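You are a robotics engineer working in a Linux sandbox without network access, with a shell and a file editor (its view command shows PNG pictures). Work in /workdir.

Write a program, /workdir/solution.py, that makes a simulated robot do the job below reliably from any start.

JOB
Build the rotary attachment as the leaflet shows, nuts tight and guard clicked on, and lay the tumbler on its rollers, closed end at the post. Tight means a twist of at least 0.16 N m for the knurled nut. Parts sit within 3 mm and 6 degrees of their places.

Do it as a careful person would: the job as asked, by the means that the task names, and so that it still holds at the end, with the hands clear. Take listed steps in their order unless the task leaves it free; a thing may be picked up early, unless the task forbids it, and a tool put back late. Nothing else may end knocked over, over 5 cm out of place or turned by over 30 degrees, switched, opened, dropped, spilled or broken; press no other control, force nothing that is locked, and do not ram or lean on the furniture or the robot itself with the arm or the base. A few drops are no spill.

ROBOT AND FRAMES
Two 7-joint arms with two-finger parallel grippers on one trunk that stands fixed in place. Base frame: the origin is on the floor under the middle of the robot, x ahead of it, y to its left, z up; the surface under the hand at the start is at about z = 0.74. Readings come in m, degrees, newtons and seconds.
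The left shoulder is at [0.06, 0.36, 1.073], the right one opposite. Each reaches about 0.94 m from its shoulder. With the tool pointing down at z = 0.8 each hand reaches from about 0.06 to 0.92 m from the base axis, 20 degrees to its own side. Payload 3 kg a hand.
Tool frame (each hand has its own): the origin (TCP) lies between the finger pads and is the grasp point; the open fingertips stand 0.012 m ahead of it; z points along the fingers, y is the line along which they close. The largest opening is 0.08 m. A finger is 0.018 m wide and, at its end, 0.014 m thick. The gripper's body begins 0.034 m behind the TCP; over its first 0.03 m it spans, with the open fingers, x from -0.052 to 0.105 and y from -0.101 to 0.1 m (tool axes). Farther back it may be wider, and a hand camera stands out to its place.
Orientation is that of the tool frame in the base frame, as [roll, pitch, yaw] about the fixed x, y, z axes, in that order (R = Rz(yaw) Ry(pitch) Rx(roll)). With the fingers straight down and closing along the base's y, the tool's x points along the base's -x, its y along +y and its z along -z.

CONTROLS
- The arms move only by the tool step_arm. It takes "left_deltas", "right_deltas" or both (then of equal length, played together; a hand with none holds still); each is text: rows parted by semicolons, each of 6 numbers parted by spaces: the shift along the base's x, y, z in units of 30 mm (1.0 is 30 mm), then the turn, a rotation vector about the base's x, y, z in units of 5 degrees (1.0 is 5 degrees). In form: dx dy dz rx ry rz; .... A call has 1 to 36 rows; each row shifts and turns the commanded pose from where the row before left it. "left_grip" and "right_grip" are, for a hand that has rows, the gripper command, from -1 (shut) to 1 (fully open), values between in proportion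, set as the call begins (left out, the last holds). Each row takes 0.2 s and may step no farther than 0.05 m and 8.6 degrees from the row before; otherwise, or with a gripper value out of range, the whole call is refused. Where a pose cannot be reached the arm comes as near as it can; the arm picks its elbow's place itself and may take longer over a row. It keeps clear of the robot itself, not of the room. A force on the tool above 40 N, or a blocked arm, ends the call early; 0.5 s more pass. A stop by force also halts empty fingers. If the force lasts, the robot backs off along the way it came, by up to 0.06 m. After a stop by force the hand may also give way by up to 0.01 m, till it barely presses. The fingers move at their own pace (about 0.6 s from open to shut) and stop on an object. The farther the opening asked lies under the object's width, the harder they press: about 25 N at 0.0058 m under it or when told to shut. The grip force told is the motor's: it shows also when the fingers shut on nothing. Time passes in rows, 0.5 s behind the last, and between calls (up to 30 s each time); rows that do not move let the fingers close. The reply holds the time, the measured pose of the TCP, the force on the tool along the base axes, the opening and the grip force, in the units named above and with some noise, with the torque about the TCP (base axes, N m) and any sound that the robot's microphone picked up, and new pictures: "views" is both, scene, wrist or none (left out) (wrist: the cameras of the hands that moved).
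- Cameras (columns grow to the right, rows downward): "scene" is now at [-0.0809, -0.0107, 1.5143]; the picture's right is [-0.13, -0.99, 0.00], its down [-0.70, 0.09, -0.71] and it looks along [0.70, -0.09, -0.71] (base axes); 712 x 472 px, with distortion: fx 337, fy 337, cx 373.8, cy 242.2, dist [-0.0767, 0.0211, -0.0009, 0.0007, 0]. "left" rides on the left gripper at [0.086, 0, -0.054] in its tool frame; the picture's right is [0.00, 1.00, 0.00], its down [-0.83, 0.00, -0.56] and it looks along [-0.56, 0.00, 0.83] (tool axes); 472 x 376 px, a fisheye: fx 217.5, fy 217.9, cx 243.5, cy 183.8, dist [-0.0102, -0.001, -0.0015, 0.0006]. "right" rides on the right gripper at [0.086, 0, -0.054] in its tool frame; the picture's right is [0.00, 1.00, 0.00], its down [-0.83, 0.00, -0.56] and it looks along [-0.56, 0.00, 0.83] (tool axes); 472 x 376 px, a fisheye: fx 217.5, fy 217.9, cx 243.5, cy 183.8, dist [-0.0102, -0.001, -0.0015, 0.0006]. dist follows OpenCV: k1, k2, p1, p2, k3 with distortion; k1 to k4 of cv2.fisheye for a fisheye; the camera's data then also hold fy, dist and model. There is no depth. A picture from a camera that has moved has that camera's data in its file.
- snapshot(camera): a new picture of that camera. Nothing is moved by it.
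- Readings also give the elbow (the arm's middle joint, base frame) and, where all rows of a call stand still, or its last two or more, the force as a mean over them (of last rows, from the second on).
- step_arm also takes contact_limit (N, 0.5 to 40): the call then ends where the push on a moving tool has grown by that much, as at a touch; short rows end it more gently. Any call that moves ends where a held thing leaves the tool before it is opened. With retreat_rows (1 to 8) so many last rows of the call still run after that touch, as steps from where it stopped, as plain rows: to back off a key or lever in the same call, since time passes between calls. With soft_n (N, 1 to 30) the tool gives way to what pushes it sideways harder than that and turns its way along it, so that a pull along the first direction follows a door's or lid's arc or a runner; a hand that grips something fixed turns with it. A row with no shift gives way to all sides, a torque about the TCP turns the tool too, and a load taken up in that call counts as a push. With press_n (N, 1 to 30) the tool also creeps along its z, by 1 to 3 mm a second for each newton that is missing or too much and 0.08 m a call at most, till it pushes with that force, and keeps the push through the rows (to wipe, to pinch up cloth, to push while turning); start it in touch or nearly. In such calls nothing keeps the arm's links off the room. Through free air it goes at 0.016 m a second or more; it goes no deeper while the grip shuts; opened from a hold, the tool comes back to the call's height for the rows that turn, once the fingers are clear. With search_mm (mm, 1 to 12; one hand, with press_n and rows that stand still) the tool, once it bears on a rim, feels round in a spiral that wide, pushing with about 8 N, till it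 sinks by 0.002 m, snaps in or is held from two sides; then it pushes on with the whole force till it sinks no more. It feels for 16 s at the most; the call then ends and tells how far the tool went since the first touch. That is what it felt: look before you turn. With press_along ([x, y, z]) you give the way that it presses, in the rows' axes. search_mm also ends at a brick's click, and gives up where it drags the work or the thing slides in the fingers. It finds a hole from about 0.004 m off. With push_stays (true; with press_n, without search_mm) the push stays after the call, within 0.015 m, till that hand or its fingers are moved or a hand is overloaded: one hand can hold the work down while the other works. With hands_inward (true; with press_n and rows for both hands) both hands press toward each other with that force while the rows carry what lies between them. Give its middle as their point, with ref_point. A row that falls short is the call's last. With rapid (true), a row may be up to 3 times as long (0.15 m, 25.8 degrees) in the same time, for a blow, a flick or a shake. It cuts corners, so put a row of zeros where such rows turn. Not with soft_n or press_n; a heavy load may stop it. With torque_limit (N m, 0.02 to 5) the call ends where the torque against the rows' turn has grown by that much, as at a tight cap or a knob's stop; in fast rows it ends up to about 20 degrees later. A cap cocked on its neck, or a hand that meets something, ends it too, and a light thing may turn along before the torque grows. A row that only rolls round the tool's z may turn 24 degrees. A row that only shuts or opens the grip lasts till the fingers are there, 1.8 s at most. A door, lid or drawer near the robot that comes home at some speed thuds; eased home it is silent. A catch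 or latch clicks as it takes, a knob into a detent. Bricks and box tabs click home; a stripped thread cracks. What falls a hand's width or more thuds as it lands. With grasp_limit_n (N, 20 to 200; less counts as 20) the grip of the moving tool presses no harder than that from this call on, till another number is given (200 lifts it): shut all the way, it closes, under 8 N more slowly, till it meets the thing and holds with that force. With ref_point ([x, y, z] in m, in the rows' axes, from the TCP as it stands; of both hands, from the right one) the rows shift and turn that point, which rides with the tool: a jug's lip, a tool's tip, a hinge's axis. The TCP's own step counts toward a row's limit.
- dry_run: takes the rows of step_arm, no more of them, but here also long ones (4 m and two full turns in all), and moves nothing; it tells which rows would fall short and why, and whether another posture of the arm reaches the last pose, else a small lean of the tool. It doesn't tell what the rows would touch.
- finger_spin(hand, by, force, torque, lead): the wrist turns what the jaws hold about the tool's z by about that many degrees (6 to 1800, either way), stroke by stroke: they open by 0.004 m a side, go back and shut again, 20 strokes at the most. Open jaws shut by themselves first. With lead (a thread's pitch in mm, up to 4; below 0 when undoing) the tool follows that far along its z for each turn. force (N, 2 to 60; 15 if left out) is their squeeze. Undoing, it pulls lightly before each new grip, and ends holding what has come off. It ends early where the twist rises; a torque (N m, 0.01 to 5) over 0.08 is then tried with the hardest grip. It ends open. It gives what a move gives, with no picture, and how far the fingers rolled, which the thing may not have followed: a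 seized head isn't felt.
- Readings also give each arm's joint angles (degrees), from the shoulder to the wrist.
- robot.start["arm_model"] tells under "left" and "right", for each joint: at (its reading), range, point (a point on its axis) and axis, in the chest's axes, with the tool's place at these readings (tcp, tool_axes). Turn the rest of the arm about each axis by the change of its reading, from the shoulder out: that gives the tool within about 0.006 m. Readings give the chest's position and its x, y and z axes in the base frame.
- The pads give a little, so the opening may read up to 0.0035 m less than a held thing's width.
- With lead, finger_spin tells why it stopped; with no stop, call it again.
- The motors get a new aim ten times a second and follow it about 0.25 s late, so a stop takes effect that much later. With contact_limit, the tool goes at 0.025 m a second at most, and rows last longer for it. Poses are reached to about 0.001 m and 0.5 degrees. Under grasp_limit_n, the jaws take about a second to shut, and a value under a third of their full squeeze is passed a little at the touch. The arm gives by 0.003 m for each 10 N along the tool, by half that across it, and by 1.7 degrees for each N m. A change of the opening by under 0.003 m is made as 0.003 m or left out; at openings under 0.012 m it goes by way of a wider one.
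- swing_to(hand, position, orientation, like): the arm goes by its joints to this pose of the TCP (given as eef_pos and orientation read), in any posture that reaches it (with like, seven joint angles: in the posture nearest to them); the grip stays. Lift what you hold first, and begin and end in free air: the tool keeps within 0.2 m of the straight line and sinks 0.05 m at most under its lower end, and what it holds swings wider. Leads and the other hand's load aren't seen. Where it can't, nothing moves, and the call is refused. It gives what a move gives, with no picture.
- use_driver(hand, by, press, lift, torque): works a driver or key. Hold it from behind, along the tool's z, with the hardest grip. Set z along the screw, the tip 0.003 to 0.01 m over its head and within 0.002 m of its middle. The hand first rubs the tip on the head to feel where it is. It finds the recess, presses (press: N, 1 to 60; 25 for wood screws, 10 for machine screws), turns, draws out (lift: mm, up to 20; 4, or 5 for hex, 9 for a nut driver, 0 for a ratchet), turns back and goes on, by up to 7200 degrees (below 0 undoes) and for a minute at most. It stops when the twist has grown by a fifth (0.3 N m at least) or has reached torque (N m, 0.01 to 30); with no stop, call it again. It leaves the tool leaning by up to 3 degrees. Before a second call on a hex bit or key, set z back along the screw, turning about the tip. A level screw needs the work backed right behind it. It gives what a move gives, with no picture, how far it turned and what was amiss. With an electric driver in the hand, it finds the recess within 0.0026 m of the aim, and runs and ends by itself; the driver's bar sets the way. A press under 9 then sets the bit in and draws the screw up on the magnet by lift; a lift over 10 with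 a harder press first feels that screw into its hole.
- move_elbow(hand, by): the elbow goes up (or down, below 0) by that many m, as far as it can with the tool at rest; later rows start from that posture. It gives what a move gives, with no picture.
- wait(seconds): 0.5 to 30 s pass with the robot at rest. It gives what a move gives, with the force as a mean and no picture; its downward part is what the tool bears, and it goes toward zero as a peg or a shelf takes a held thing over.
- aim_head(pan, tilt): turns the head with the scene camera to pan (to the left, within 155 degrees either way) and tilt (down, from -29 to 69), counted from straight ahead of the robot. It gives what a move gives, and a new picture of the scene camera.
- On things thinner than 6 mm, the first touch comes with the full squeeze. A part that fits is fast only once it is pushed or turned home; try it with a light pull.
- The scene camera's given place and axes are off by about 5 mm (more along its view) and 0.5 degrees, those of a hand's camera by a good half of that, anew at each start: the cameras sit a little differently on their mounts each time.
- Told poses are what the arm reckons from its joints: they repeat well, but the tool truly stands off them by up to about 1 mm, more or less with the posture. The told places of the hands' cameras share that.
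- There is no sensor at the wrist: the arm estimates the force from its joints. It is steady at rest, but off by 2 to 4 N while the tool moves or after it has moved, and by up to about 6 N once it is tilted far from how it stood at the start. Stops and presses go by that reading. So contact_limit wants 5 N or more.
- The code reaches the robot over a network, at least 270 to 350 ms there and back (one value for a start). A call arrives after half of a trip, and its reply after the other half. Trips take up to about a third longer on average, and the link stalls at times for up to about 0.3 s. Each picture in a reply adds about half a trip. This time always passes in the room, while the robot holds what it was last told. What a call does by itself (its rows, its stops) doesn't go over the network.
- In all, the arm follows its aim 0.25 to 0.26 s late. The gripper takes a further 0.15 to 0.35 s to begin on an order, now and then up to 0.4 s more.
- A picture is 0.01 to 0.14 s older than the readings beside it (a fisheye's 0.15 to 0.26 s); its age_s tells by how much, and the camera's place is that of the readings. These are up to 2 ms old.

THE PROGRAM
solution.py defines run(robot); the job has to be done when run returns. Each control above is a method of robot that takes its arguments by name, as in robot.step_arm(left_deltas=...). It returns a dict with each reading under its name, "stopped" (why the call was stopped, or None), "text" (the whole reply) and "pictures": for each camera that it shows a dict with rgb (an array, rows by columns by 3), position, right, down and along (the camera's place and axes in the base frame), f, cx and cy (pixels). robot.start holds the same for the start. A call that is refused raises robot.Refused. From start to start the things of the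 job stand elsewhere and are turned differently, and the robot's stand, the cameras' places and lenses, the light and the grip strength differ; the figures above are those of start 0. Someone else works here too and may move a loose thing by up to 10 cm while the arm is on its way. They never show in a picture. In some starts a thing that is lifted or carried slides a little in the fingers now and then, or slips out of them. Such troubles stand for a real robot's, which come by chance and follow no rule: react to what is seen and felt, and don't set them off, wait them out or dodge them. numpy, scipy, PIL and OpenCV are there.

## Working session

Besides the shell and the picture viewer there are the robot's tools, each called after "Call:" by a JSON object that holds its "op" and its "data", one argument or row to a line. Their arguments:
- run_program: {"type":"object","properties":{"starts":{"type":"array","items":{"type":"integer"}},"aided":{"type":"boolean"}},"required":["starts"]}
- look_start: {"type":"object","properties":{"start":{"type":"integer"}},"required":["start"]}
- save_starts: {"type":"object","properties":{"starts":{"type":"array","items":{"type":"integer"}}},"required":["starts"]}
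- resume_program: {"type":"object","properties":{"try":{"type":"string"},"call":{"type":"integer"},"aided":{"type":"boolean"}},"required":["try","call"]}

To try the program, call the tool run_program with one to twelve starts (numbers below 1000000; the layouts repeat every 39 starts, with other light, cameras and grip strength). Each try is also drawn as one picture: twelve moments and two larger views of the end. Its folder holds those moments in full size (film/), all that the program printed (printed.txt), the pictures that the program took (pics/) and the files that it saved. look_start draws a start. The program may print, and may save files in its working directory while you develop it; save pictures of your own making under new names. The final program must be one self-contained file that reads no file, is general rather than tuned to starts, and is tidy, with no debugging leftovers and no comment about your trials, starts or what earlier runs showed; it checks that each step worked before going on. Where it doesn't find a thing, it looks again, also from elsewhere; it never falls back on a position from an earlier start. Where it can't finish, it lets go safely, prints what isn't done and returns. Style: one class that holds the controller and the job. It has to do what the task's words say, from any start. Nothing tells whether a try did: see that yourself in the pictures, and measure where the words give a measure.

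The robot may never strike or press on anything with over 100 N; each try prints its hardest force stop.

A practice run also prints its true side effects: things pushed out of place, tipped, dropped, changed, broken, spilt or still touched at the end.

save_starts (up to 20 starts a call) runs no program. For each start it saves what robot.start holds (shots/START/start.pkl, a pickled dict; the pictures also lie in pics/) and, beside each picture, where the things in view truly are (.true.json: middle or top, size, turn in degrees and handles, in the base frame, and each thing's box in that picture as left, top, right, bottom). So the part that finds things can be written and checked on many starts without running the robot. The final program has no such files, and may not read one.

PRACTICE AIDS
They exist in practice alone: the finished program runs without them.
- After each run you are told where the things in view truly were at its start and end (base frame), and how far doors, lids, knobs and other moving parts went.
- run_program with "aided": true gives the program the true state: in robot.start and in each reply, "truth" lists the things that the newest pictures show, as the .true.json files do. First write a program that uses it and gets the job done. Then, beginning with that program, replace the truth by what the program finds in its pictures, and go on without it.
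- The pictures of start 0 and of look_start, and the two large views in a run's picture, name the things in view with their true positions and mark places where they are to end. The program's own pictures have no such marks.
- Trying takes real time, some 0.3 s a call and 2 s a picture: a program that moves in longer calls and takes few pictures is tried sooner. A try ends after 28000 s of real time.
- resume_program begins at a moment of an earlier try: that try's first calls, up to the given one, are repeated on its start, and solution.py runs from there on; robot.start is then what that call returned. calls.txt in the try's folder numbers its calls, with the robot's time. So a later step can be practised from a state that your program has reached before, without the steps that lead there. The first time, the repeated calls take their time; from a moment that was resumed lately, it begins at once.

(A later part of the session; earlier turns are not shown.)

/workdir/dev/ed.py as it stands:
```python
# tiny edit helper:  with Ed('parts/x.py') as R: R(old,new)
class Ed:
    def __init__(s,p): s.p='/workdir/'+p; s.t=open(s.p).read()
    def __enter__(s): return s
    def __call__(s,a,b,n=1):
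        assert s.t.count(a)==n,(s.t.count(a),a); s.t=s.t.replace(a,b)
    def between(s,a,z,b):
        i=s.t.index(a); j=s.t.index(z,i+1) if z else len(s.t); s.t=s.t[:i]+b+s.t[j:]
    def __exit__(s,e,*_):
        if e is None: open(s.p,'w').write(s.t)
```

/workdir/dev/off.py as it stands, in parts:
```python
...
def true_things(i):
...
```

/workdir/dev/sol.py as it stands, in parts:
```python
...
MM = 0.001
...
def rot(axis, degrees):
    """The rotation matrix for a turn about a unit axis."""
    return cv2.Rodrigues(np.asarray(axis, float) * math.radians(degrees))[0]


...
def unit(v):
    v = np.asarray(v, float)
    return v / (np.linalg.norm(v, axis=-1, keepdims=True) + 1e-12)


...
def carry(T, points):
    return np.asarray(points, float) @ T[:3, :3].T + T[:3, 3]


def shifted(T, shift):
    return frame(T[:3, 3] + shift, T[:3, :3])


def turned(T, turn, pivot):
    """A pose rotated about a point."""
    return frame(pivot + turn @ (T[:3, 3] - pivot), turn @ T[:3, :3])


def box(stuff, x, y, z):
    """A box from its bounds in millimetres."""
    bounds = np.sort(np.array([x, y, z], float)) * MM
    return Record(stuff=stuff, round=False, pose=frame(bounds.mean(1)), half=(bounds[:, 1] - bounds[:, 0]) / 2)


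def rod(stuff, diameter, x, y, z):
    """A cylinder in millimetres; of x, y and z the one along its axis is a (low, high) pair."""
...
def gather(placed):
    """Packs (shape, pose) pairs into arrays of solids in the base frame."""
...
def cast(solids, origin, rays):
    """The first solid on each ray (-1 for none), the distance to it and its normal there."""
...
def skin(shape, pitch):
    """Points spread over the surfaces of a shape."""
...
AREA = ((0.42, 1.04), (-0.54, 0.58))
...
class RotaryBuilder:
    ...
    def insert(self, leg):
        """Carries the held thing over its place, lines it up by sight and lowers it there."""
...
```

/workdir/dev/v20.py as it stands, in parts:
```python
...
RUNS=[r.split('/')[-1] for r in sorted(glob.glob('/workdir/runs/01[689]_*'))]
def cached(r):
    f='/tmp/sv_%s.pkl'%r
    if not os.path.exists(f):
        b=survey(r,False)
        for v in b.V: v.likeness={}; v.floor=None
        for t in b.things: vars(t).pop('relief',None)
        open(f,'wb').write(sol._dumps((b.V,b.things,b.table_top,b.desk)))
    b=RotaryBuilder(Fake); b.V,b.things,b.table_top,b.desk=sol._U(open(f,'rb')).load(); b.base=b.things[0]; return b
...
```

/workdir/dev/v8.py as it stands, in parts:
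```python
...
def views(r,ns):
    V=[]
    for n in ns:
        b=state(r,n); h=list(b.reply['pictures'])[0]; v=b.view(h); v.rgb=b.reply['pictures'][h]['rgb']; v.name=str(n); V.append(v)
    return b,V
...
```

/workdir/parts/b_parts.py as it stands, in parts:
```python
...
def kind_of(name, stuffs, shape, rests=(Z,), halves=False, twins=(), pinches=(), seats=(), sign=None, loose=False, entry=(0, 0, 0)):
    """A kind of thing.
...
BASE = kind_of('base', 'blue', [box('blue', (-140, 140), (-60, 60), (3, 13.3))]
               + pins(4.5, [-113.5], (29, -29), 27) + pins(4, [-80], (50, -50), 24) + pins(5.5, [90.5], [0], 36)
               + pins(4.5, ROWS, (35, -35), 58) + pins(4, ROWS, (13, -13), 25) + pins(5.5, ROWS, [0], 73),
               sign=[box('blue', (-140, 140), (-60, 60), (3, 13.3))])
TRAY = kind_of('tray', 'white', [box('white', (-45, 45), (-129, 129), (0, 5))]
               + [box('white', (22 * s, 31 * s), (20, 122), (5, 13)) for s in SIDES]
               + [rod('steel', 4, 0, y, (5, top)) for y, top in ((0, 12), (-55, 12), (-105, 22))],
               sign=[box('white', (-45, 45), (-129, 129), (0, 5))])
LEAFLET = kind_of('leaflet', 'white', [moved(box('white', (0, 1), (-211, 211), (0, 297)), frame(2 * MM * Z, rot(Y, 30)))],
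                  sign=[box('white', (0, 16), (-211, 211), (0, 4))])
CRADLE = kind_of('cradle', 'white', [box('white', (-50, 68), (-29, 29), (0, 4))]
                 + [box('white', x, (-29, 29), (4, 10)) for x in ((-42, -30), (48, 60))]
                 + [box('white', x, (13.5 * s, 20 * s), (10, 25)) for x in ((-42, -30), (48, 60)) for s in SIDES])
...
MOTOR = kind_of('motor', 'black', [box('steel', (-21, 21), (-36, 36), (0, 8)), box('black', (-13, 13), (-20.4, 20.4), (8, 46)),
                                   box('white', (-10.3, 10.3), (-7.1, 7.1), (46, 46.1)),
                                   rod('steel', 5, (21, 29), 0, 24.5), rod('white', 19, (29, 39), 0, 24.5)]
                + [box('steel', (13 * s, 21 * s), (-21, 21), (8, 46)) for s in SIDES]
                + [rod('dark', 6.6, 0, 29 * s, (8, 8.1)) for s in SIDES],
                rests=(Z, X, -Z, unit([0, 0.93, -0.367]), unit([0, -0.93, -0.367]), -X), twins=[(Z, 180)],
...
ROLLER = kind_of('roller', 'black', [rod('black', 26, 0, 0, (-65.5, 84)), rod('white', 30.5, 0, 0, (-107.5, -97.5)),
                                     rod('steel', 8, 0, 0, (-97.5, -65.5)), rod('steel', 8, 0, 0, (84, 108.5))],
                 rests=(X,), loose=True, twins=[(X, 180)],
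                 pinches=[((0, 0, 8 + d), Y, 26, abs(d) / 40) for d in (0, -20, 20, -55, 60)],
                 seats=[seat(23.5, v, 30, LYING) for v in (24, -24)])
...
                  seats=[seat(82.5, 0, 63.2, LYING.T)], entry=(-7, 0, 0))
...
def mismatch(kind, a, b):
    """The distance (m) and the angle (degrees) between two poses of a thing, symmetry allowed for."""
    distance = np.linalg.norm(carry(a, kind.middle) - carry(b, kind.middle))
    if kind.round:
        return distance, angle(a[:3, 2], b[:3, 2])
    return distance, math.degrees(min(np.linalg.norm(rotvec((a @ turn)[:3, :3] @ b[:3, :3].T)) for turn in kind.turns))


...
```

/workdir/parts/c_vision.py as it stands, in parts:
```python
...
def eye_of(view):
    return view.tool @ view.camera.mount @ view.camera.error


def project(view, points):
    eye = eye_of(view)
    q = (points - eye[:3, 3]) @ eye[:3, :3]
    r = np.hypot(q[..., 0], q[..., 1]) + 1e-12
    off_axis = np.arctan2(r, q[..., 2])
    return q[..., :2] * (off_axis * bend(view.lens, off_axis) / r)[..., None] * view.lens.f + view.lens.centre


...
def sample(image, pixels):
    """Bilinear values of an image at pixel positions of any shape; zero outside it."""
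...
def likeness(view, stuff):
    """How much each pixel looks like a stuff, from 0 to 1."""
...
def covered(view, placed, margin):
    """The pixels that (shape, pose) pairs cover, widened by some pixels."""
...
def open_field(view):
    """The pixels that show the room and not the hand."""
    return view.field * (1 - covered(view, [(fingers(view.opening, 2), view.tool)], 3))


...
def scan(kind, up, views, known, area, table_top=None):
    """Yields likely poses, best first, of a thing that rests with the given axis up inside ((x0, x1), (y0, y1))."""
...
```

```bash
cd /workdir/dev; cat > /tmp/e6.py <<'EOF'
import sys; sys.path.insert(0,'/workdir/dev')
from ed import Ed
with Ed('parts/b_parts.py') as R:
    R("MOTOR = kind_of('motor', 'black', [box('steel', (-21, 21), (-36, 36), (0, 8)), box('black', (-13, 13), (-20.4, 20.4), (8, 46)),\n"
      "                                   box('white', (-10.3, 10.3), (-7.1, 7.1), (46, 46.1)),\n"
      "                                   rod('steel', 5, (21, 29), 0, 24.5), rod('white', 19, (29, 39), 0, 24.5)]\n",
      "MOTOR = kind_of('motor', 'black',\n                [box('steel', (-21, 21), (-36, 36), (0, 8)), box('black', (-13, 13), (-20.4, 20.4), (8, 46)),\n"
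      "                 box('white', (-10.3, 10.3), (-7.1, 7.1), (46, 46.1)),\n"
      "                 rod('steel', 5, (21, 29), 0, 24.5), rod('white', 19, (29, 39), 0, 24.5)]\n")
with Ed('parts/c_vision.py') as R:
    R.between("    free = [open_field(view)","    layers = []","    free = [unclaimed(view, known) for view in views]\n")
    R("def outline(view",'''def unclaimed(view, known):
    """The pixels that show neither the hand nor a known thing, save those on which others may lie."""
    return open_field(view) * (1 - covered(view, [(t.kind.shape, t.pose) for t in known if t.kind not in (BASE, TRAY, CRADLE)], 1))


def outline(view''')
    R.t+='''
def best_coloured(kind, guess, views, known):
    """The pose near a guess, with the same side up, in which a thing's surface has its colours in the views."""
    shifts = np.array([(x, y, 0) for x in range(-32, 33, 4) for y in range(-32, 33, 4)], np.float32) * MM
    inside = kind.core + 0.85 * (kind.skin[::len(kind.skin) // 90] - kind.core)
    fields, found = [unclaimed(view, known) for view in views], []
    for yaw in range(0, 360, 12):
        pose, tallies = turned(guess, rot(Z, yaw), carry(guess, kind.core)), {}
        solids = gather([(kind.shape, pose)])
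        for view, field in zip(views, fields):
            eye = eye_of(view)[:3, 3]
            rays = unit(carry(pose, inside) - eye)
            index, distance, _ = cast(solids, eye, rays)
            for stuff in set(solids.stuff[index[index >= 0]]) - {'dark'}:
                pixels = project(view, (eye + rays * distance[:, None])[(index >= 0) & (solids.stuff[index] == stuff)] + shifts[:, None])
                weight = sample(field, pixels) * (0.25 / distance.min()) ** 2
                tallies[stuff] = tallies.get(stuff, 0) + np.array([(weight * sample(likeness(view, stuff), pixels)).sum(1), weight.sum(1)])
        score = np.prod([0.1 + hits / (count + 2) for hits, count in tallies.values()], 0) ** (1 / len(tallies))
        found.append((score.max(), shifted(pose, shifts[score.argmax()])))
    return max(found, key=lambda option: option[0])[1]


'''
EOF
tail -c 200 ../parts/c_vision.py | cat -A | tail -4; python3 /tmp/e6.py; ../build.sh; cat > v21.py <<'EOF'
from v20 import *
for r in RUNS[int(sys.argv[1])::2]:
    b=cached(r); tm=[t for t in true_things(int(r.split('start')[1])) if t.kind is MOTOR][0]; out=[]
    known=[t for t in b.things if any(t.kind is k for k in (BASE,LEAFLET,TRAY,ROLLER,TUMBLER))]
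    G=list(itertools.islice(scan(MOTOR,Z,b.V,known,AREA,b.table_top),5)); i=int(np.argmin([mismatch(MOTOR,g,tm.pose)[0] for g in G])); t0=time.time()
    g=best_coloured(MOTOR,G[i],b.V,known); d,a=mismatch(MOTOR,g,tm.pose)
    print(r,i,'%.0f -> %.0fmm %.0fdeg %.1fs'%(mismatch(MOTOR,G[i],tm.pose)[0]*1000,d*1000,a,time.time()-t0),flush=True)
EOF
export OMP_NUM_THREADS=1 OPENBLAS_NUM_THREADS=1; (python3 v21.py 0 > o1.txt 2>&1 &  python3 v21.py 1 > o2.txt 2>&1; wait); paste o1.txt o2.txt
```

```text
        cv2.fillConvexPoly(best, cv2.convexHull(np.round(corners).astype(np.int32)), -1)$
        cv2.circle(best, (int(j), int(i)), int(0.016 / cell), -1, -1)$
$
$
016_start0 0 18 -> 18mm 180deg 0.7s	016_start2 0 17 -> 17mm 178deg 0.7s
016_start4 1 16 -> 3mm 10deg 0.7s	016_start5 0 1 -> 1mm 7deg 0.7s
018_start1 0 1 -> 1mm 0deg 0.6s	018_start15 0 1 -> 1mm 0deg 0.7s
018_start16 0 14 -> 4mm 4deg 0.7s	018_start37 0 2 -> 3mm 7deg 0.7s
018_start7 0 1 -> 19mm 176deg 0.7s	018_start8 0 18 -> 18mm 180deg 0.7s
019_start42 0 33 -> 6mm 13deg 0.7s	019_start45 2 30 -> 3mm 6deg 0.7s
019_start46 0 1 -> 1mm 4deg 0.7s	019_start47 0 18 -> 0mm 0deg 0.7s
019_start53 3 26 -> 3mm 5deg 0.7s	019_start54 0 18 -> 0mm 4deg 0.7s
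019_start61 0 2 -> 19mm 179deg 0.7s	019_start66 0 31 -> 3mm 3deg 0.7s
019_start67 0 2 -> 2mm 0deg 0.7s	019_start73 0 25 -> 19mm 175deg 0.7s
019_start76 1 14 -> 3mm 7deg 0.7s	019_start77 0 16 -> 4mm 3deg 0.7s
```

```bash
cd /workdir && wc -l parts/*.py && cat build.sh && ls dev
```

```text
   198 parts/a_geom.py
   138 parts/b_parts.py
   319 parts/c_vision.py
   456 parts/d_plan.py
   558 parts/e_job.py
   310 parts/f_job.py
  1979 total
#!/bin/sh
# ./build.sh            -> dev/sol.py (with dev layer)
# ./build.sh go [extra] -> also solution.py with dev layer (+ extra line);  ./build.sh final -> clean solution.py
cd /workdir && cat parts/[a-y]_*.py dev/z_dev.py > dev/sol.py
if [ "$1" = "go" ]; then cp dev/sol.py solution.py; echo "$2" >> solution.py; fi
if [ "$1" = "final" ]; then cat parts/[a-y]_*.py > solution.py; fi
a.png
cam.py
dims.py
e1.py
ed.py
ev.py
evs.py
legs0.pkl
legs1.pkl
legs10.pkl
legs11.pkl
legs12.pkl
legs13.pkl
legs14.pkl
legs15.pkl
legs16.pkl
legs17.pkl
legs18.pkl
legs19.pkl
legs2.pkl
legs20.pkl
legs21.pkl
legs22.pkl
legs23.pkl
legs24.pkl
legs25.pkl
legs26.pkl
legs27.pkl
legs28.pkl
legs29.pkl
legs3.pkl
legs30.pkl
legs31.pkl
legs32.pkl
legs33.pkl
legs34.pkl
legs35.pkl
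legs36.pkl
legs37.pkl
legs38.pkl
legs4.pkl
legs5.pkl
legs6.pkl
legs7.pkl
legs8.pkl
legs9.pkl
lg.py
lib0.py
lib1.py
m.png
m1.png
m2.png
m2.py
m3.png
m_bar.png
m_block.png
m_guard.png
m_motor.png
m_nut.png
m_post.png
m_roller.png
m_tumbler.png
map_0.pkl
map_1.pkl
map_15.pkl
map_16.pkl
map_2.pkl
map_37.pkl
map_4.pkl
map_42.pkl
map_45.pkl
map_46.pkl
map_47.pkl
map_5.pkl
map_53.pkl
map_54.pkl
map_7.pkl
map_8.pkl
meas.py
mont.py
o1.txt
o2.txt
off.py
par1.pkl
par2.pkl
parts_019
prof
sol.py
t1.py
t2.py
t3.py
t4.py
t5.py
t6.py
t7.py
tr.sh
truth.py
tumb.pkl
u1.py
u2.py
u3.py
u4.py
u5.py
u6.py
u7.py
v1.py
v10.py
v11.py
v12.py
v13.py
v14.py
v15.py
v16.py
v17.py
v18.py
v19.py
v2.py
v20.py
v21.py
v3.py
v4.py
v5.py
v6.py
v7.py
v8.py
v9.py
x1.py
x2.py
z_dev.py
Run 018 (aided 1,7,8,15,16,37): 1,16 ok. Found: neighbour's grey parts beyond yellow tape missed by carve; nut stroke pivot drift drags base; sight_base fallback weak; tumbler q low (mirror/table edges); false 5deg slide on end-on block; far blocks need rough grasps; rollers in 37 need closing tilt. dev/v9.py = height map picture, v10.py stroke misses
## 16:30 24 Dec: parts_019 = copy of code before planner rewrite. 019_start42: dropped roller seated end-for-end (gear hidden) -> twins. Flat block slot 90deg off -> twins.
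```

```bash
cd /workdir && cat parts/a_geom.py parts/b_parts.py
```

```text
"""Builds the rotary attachment in the leaflet's order and lays the tumbler on its rollers.

Every part has a model made of boxes and rods. The hand cameras find the parts by colour and fit the
models to the edges in the pictures; the same models give a height map against which grasps, paths
and hand-overs are planned. Each part is looked at before it is taken, in the hand above its pins,
and again when it is seated.
"""
import itertools
import math
from functools import lru_cache
from types import SimpleNamespace as Record

import cv2
import numpy as np
from scipy.spatial.transform import Rotation

MM = 0.001
X, Y, Z = np.eye(3)
TABLE = 0.74
HANDS = {'left': 1, 'right': -1}


# ---------------------------------------------------------------------------------------- geometry

def frame(at=(0, 0, 0), turn=None):
    """A rigid transform from a position and a rotation matrix."""
    T = np.eye(4)
    T[:3, 3] = at
    if turn is not None:
        T[:3, :3] = turn
    return T


def rot(axis, degrees):
    """The rotation matrix for a turn about a unit axis."""
    return cv2.Rodrigues(np.asarray(axis, float) * math.radians(degrees))[0]


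def rotvec(turn):
    return Rotation.from_matrix(turn).as_rotvec()


def swing(start, end):
    """The smallest rotation that takes one unit vector to another."""
    axis = np.cross(start, end)
    if np.linalg.norm(axis) < 1e-9:
        axis = np.cross(start, np.roll(start, 1) + [0.1, 0.2, 0.3])
    return rot(unit(axis), angle(start, end))


def angle(a, b):
    return math.degrees(math.acos(np.clip(np.dot(a, b), -1, 1)))


def unit(v):
    v = np.asarray(v, float)
    return v / (np.linalg.norm(v, axis=-1, keepdims=True) + 1e-12)


def inverse(T):
    return frame(-T[:3, :3].T @ T[:3, 3], T[:3, :3].T)


def carry(T, points):
    return np.asarray(points, float) @ T[:3, :3].T + T[:3, 3]


def shifted(T, shift):
    return frame(T[:3, 3] + shift, T[:3, :3])


def turned(T, turn, pivot):
    """A pose rotated about a point."""
    return frame(pivot + turn @ (T[:3, 3] - pivot), turn @ T[:3, :3])


def box(stuff, x, y, z):
    """A box from its bounds in millimetres."""
    bounds = np.sort(np.array([x, y, z], float)) * MM
    return Record(stuff=stuff, round=False, pose=frame(bounds.mean(1)), half=(bounds[:, 1] - bounds[:, 0]) / 2)


def rod(stuff, diameter, x, y, z):
    """A cylinder in millimetres; of x, y and z the one along its axis is a (low, high) pair."""
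    axis = [np.ndim(v) for v in (x, y, z)].index(1)
    low, high = (x, y, z)[axis]
    turn = np.roll(np.eye(3), axis + 1, axis=0)
    return Record(stuff=stuff, round=True, pose=frame([np.mean(v) * MM for v in (x, y, z)], turn),
                  half=np.array([diameter, diameter, high - low]) * MM / 2)


def moved(solid, T):
    return Record(stuff=solid.stuff, round=solid.round, pose=T @ solid.pose, half=solid.half)


def gather(placed):
    """Packs (shape, pose) pairs into arrays of solids in the base frame."""
    rows = [(i, solid, pose @ solid.pose) for i, (shape, pose) in enumerate(placed) for solid in shape]
    poses = np.array([r[2] for r in rows])
    return Record(owner=np.array([r[0] for r in rows]), stuff=np.array([r[1].stuff for r in rows]),
                  round=np.array([r[1].round for r in rows]), half=np.array([r[1].half for r in rows]),
                  R=poses[:, :3, :3], at=poses[:, :3, 3])


def cast(solids, origin, rays):
    """The first solid on each ray (-1 for none), the distance to it and its normal there."""
    o = np.einsum('mji,mj->mi', solids.R, origin - solids.at)
    reach = np.linalg.norm(solids.half, axis=1)[:, None]
    ahead = (solids.at - origin) @ rays.T
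    m, n = np.nonzero((ahead > -reach) & ((o * o).sum(1)[:, None] - ahead ** 2 < reach ** 2))
    o, h, is_round = o[m], solids.half[m], solids.round[m]
    d = np.einsum('kji,kj->ki', solids.R[m], rays[n])
    d[np.abs(d) < 1e-9] = 1e-9
    enter, leave = (-np.sign(d) * h - o) / d, (np.sign(d) * h - o) / d
    a, b = (d[:, :2] ** 2).sum(1), (d[:, :2] * o[:, :2]).sum(1)
    root = np.sqrt(np.maximum(b * b - a * ((o[:, :2] ** 2).sum(1) - h[:, 0] ** 2), 0))
    enter[is_round, :2] = ((-b - root) / a)[is_round, None]
    leave[is_round, :2] = ((-b + root) / a)[is_round, None]
    t, face = enter.max(1), enter.argmax(1)
    hits = np.nonzero((t < leave.min(1)) & (t > 0))[0]
    hits = hits[np.argsort(-t[hits])]
    first = np.full(len(rays), -1)
    first[n[hits]] = hits
    seen = first >= 0
    k = first[seen]
    local = np.eye(3)[face[k]] * -np.sign(d[k])
    curved = is_round[k] & (face[k] < 2)
    local[curved] = unit((o[k] + t[k, None] * d[k]) * [1, 1, 0])[curved]
    index, distance, normal = np.full(len(rays), -1), np.full(len(rays), 9.0), np.zeros((len(rays), 3))
    index[seen], distance[seen], normal[seen] = m[k], t[k], np.einsum('kij,kj->ki', solids.R[m[k]], local)
    return index, distance, normal


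def from_above(shape, pose, xs, ys):
    """The height (-1 where there is none) and the stuff of a shape over a grid."""
    eye = pose[:3, 3] + 100 * Z
    grid = np.stack(np.meshgrid(xs, ys, [pose[2, 3]], indexing='ij'), -1).reshape(-1, 3)
    solids = gather([(shape, pose)])
    rays = unit(grid - eye)
    index, distance, _ = cast(solids, eye, rays)
    height = np.where(index >= 0, eye[2] + distance * rays[:, 2], -1)
    stuff = np.where(index >= 0, solids.stuff[index], '')
    return height.reshape(len(xs), -1).astype(np.float32), stuff.reshape(len(xs), -1)


def gap(shape, points):
    """The signed distance of points from a shape."""
    least = np.full(points.shape[:-1], np.inf)
    for solid in shape:
        local = carry(inverse(solid.pose), points)
        q = np.abs(local) - solid.half
        if solid.round:
            q = np.stack([np.hypot(local[..., 0], local[..., 1]) - solid.half[0], q[..., 2]], -1)
        least = np.minimum(least, np.linalg.norm(np.maximum(q, 0), axis=-1) + np.minimum(q.max(-1), 0))
    return least


def skin(shape, pitch):
    """Points spread over the surfaces of a shape."""
    points = []
    for solid in shape:
        axes = [np.linspace(-1, 1, int(2 * h / pitch) + 2) for h in solid.half]
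        grid = np.stack(np.meshgrid(*axes), -1).reshape(-1, 3)
        grid = grid[np.abs(grid).max(1) == 1]
        if solid.round:
            grid[:, :2] = unit(grid[:, :2]) * np.abs(grid[:, :2]).max(1, keepdims=True)
        points.append(carry(solid.pose, grid * solid.half))
    return np.vstack(points)


def creases(shape, eye, pitch):
    """Points and directions along the edges and outlines of a shape, for an eye in its frame."""
    points, tangents = [], []
    for solid in shape:
        radius, _, height = solid.half
        if solid.round:
            angles = np.linspace(0, 2 * np.pi, int(np.clip(2 * np.pi * radius / pitch, 6, 80)), endpoint=False)
            ring = np.stack([np.cos(angles), np.sin(angles), 0 * angles], 1)
            for end in (height, -height) if height > 0.3 * MM else (0,):
                points.append(carry(solid.pose, ring * radius + end * Z))
                tangents.append(ring[:, [1, 0, 2]] * [-1, 1, 0] @ solid.pose[:3, :3].T)
            ex, ey, _ = (eye - solid.pose[:3, 3]) @ solid.pose[:3, :3]
            spread = math.acos(min(1, radius / (math.hypot(ex, ey) + 1e-9)))
            sides = [math.atan2(ey, ex) + side * spread for side in (1, -1)]
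            lines = [(2, radius * np.array([[math.cos(a), math.sin(a), 0] for a in sides]))]
        else:
            corners = np.array([[0, 1, 1], [0, 1, -1], [0, -1, 1], [0, -1, -1]])
            lines = [(axis, np.roll(corners, axis, 1) * solid.half) for axis in range(3)]
        for axis, starts in lines:
            if solid.half[axis] > 0.3 * MM:
                count = int(np.clip(2 * solid.half[axis] / pitch, 2, 60))
                local = np.repeat(starts[:, None], count, 1)
                local[..., axis] = ((np.arange(count) + 0.5) / count * 2 - 1) * solid.half[axis]
                points.append(carry(solid.pose, local.reshape(-1, 3)))
                tangents.append(np.tile(solid.pose[:3, axis], (len(points[-1]), 1)))
    return np.vstack(points), np.vstack(tangents)


# ------------------------------------------------------------------------------------------- parts

SIDES = (1, -1)
PLATE_TOP = 14
ROWS = (-54.5, 118.5)
LYING = rot(Y, 90)


def kind_of(name, stuffs, shape, rests=(Z,), halves=False, twins=(), pinches=(), seats=(), sign=None, loose=False, entry=(0, 0, 0)):
    """A kind of thing.

    stuffs: the colours it is found by; rests: the own axes that can point up; halves: whether half a
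    turn about its z leaves it the same; twins: turns (axis, degrees) after which it looks nearly the
    same; pinches: (point in mm, closing axis, width in mm, cost); seats: its places in the plate's
    frame; sign: the shape to scan for, if not the whole; loose: whether it often lies askew; entry:
    where it is lowered to, from its seat, in mm.
    """
    is_round = all(solid.round for solid in shape)
    points = skin(shape, 4 * MM)
    bulk = max(shape, key=lambda solid: solid.half.prod()).stuff
    body = skin([solid for solid in shape if solid.stuff == bulk], 8 * MM)
    core = (body.min(0) + body.max(0)) / 2
    turns = range(0, 360, 15) if is_round else (0, 180) if halves else (0,)
    return Record(name=name, stuffs=stuffs.split(), shape=shape, rests=rests, round=is_round, pinches=pinches,
                  turns=np.array([frame(turn=rot(Z, a)) for a in turns]), twins=[turned(np.eye(4), rot(*twin), core) for twin in twins],
                  seats=seats, sign=sign or shape, loose=loose, entry=np.array(entry) * MM, skin=points, core=core,
                  middle=(points.min(0) + points.max(0)) / 2, radius=np.linalg.norm(np.ptp(points, axis=0)) / 2)


def thing_of(kind, pose):
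    """A thing that is not built in yet."""
    return Record(kind=kind, pose=pose, seat=None, quality=0)


def seat(u, v, height, turn=None):
    return frame(np.array([u, v, PLATE_TOP + height]) * MM, turn)


def pins(diameter, us, vs, top):
    return [rod('steel', diameter, u, v, (13, top)) for u in us for v in vs]


BASE = kind_of('base', 'blue', [box('blue', (-140, 140), (-60, 60), (3, 13.3))]
               + pins(4.5, [-113.5], (29, -29), 27) + pins(4, [-80], (50, -50), 24) + pins(5.5, [90.5], [0], 36)
               + pins(4.5, ROWS, (35, -35), 58) + pins(4, ROWS, (13, -13), 25) + pins(5.5, ROWS, [0], 73),
               sign=[box('blue', (-140, 140), (-60, 60), (3, 13.3))])
TRAY = kind_of('tray', 'white', [box('white', (-45, 45), (-129, 129), (0, 5))]
               + [box('white', (22 * s, 31 * s), (20, 122), (5, 13)) for s in SIDES]
               + [rod('steel', 4, 0, y, (5, top)) for y, top in ((0, 12), (-55, 12), (-105, 22))],
               sign=[box('white', (-45, 45), (-129, 129), (0, 5))])
LEAFLET = kind_of('leaflet', 'white', [moved(box('white', (0, 1), (-211, 211), (0, 297)), frame(2 * MM * Z, rot(Y, 30)))],
                  sign=[box('white', (0, 16), (-211, 211), (0, 4))])
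CRADLE = kind_of('cradle', 'white', [box('white', (-50, 68), (-29, 29), (0, 4))]
                 + [box('white', x, (-29, 29), (4, 10)) for x in ((-42, -30), (48, 60))]
                 + [box('white', x, (13.5 * s, 20 * s), (10, 25)) for x in ((-42, -30), (48, 60)) for s in SIDES])
BLOCK = kind_of('bearing block', 'brass', [box('brass', (-8, 8), (-17, 17), (0, 26))]
                + [box('brass', (-8, 8), (5.5 * s, 17 * s), (26, 35)) for s in SIDES]
                + [rod('dark', 5.5, 0, 11 * s, z) for s in SIDES for z in ((35, 35.1), (-0.1, 0))],
                rests=(Z, X, Y, -Z), halves=True, twins=[(X, 90), (X, 180), (X, 270)],
                pinches=[((0, 0, 25), X, 16, 0), ((0, 0, 17), X, 16, 0.6), ((0, 0, 20), Y, 34, 1), ((0, 0, 28), Y, 34, 1.5),
                         ((0, 0, 9), Y, 34, 1.5)] + [((0, 8 * s, z), X, 16, 2) for s in SIDES for z in (9, 25)],
                seats=[seat(u, v, 0) for u in ROWS for v in (24, -24)])
MOTOR = kind_of('motor', 'black',
                [box('steel', (-21, 21), (-36, 36), (0, 8)), box('black', (-13, 13), (-20.4, 20.4), (8, 46)),
                 box('white', (-10.3, 10.3), (-7.1, 7.1), (46, 46.1)),
                 rod('steel', 5, (21, 29), 0, 24.5), rod('white', 19, (29, 39), 0, 24.5)]
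                + [box('steel', (13 * s, 21 * s), (-21, 21), (8, 46)) for s in SIDES]
                + [rod('dark', 6.6, 0, 29 * s, (8, 8.1)) for s in SIDES],
                rests=(Z, X, -Z, unit([0, 0.93, -0.367]), unit([0, -0.93, -0.367]), -X), twins=[(Z, 180)],
                pinches=[((0, 0, 32), Y, 41, 0), ((0, 0, 43), X, 42, 1), ((0, 0, 4), X, 42, 3)]
                + [((10 * s, 0, 34), Y, 41, 2) for s in SIDES]
                + [((0, y * s, z), X, 42, 3) for y, z in ((16, 40), (20, 30), (20, 18), (24, 5)) for s in SIDES],
                seats=[seat(-113.5, 0, 0)])
ROLLER = kind_of('roller', 'black', [rod('black', 26, 0, 0, (-65.5, 84)), rod('white', 30.5, 0, 0, (-107.5, -97.5)),
                                     rod('steel', 8, 0, 0, (-97.5, -65.5)), rod('steel', 8, 0, 0, (84, 108.5))],
                 rests=(X,), loose=True, twins=[(X, 180)],
                 pinches=[((0, 0, 8 + d), Y, 26, abs(d) / 40) for d in (0, -20, 20, -55, 60)],
                 seats=[seat(23.5, v, 30, LYING) for v in (24, -24)])
BAR = kind_of('keeper bar', 'red', [box('red', (-8, 8), (-42.8, 42.8), (0, 10.3))]
              + [rod('dark', d, 0, y, z) for d, y in ((6.5, 0), (5.5, 35), (5.5, -35)) for z in ((10.3, 10.4), (-0.1, 0))],
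              rests=(Z, X), halves=True, loose=True, twins=[(Y, 90)],
              pinches=[((0, y, 8), X, 16, abs(y) / 25) for y in (0, 14, -14, 30, -30)] + [((6, 0, 5.15), Z, 10, 1)],
              seats=[seat(u, 0, 35) for u in ROWS])
NUT = kind_of('knurled nut', 'black', [rod('black', 21.6, 0, 0, (4.6, 15)), rod('steel', 12, 0, 0, (0, 4.6)),
                                       rod('dark', 6, 0, 0, (15, 15.1)), rod('dark', 6, 0, 0, (-0.1, 0))],
              rests=(Z, unit(X + Z), X, -Z), loose=True, twins=[(X, 180)], pinches=[((0, 0, 11), Y, 22, 0)],
              seats=[seat(u, 0, 45) for u in ROWS], entry=(0, 0, 6))
GUARD = kind_of('gear guard', 'yellow', [box('yellow', (-9.5, 9.5), (-56, 56), (50, 54))]
                + [box('yellow', (-9.5, 9.5), (42 * s, 56 * s), (0, 50)) for s in SIDES],
                rests=(Z, X, -Z), halves=True,
                pinches=[((0, y, 53), X, 19, abs(y) / 60) for y in (0, 33, -33)]
                + [((0, 49 * s, 50), X, 19, 0.4) for s in SIDES] + [((0, 49 * s, z), Y, 14, 2) for s in SIDES for z in (12, 22, 29)],
                seats=[seat(-80, 0, 0)])
POST = kind_of('stop post', 'green white', [rod('white', 10, 0, 0, (0, 1.6)), rod('white', 13.9, 0, 0, (1.6, 78)),
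                                            rod('green', 13.9, 0, 0, (78, 95.5))],
               rests=(Z, X), pinches=[((0, 0, 84), Y, 14, 0), ((0, 0, 62), Y, 14, 0.5)], seats=[seat(90.5, 0, 0)])
TUMBLER = kind_of('tumbler', 'black mirror', [rod('mirror', 56.4, 0, 0, (0, 112)), rod('black', 53.2, 0, 0, (112, 112.1))],
                  rests=(Z, X), twins=[(X, 180)], pinches=[((0, 0, z), Y, 56, (z - 56) / 40) for z in (56, 75, 85, 92, 99)],
                  seats=[seat(82.5, 0, 63.2, LYING.T)], entry=(-7, 0, 0))
ORDER = (BLOCK, MOTOR, ROLLER, BAR, NUT, GUARD, POST, TUMBLER)

HAND_BODY = [box('hand', (-21, 21), (-103, 103), (-100, -34)), box('hand', (20, 105), (-13, 13), (-85, -40)),
             box('hand', (-52, -20), (-25, 25), (-85, -38)), rod('hand', 96, 0, 0, (-260, -100))]


def fingers(opening, grow=0):
    """Both fingers in the tool frame at an opening (m), thickened by some millimetres."""
    inner = opening / MM / 2
    pieces = ((9, 0, 14.5, -6, 12), (9.5, 4, 21, -14, -5), (10.5, 3, 28, -34, -14))
    return [box('hand', (-w - grow, w + grow), (s * (inner + near), s * (inner + far + grow)), (back - grow, tip + grow))
            for w, near, far, back, tip in pieces for s in SIDES]


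def resting(kind, up, yaw, at):
    """The pose of a thing that stands over a point with the given own axis up."""
    turn = rot(Z, yaw) @ swing(up, Z)
    centre = turn @ kind.middle
    return frame(np.asarray(at) - [centre[0], centre[1], (kind.skin @ turn[2]).min()], turn)


def middle(thing):
    return carry(thing.pose, thing.kind.middle)


def mismatch(kind, a, b):
    """The distance (m) and the angle (degrees) between two poses of a thing, symmetry allowed for."""
    distance = np.linalg.norm(carry(a, kind.middle) - carry(b, kind.middle))
    if kind.round:
        return distance, angle(a[:3, 2], b[:3, 2])
    return distance, math.degrees(min(np.linalg.norm(rotvec((a @ turn)[:3, :3] @ b[:3, :3].T)) for turn in kind.turns))


def overlap(a, b):
    """Whether two things would be in the same place."""
    inside = gap(b.kind.shape, carry(inverse(b.pose) @ a.pose, a.kind.skin)).min() < -4 * MM
    return inside or (a.kind is b.kind and np.linalg.norm(middle(a) - middle(b)) < 0.012)
```

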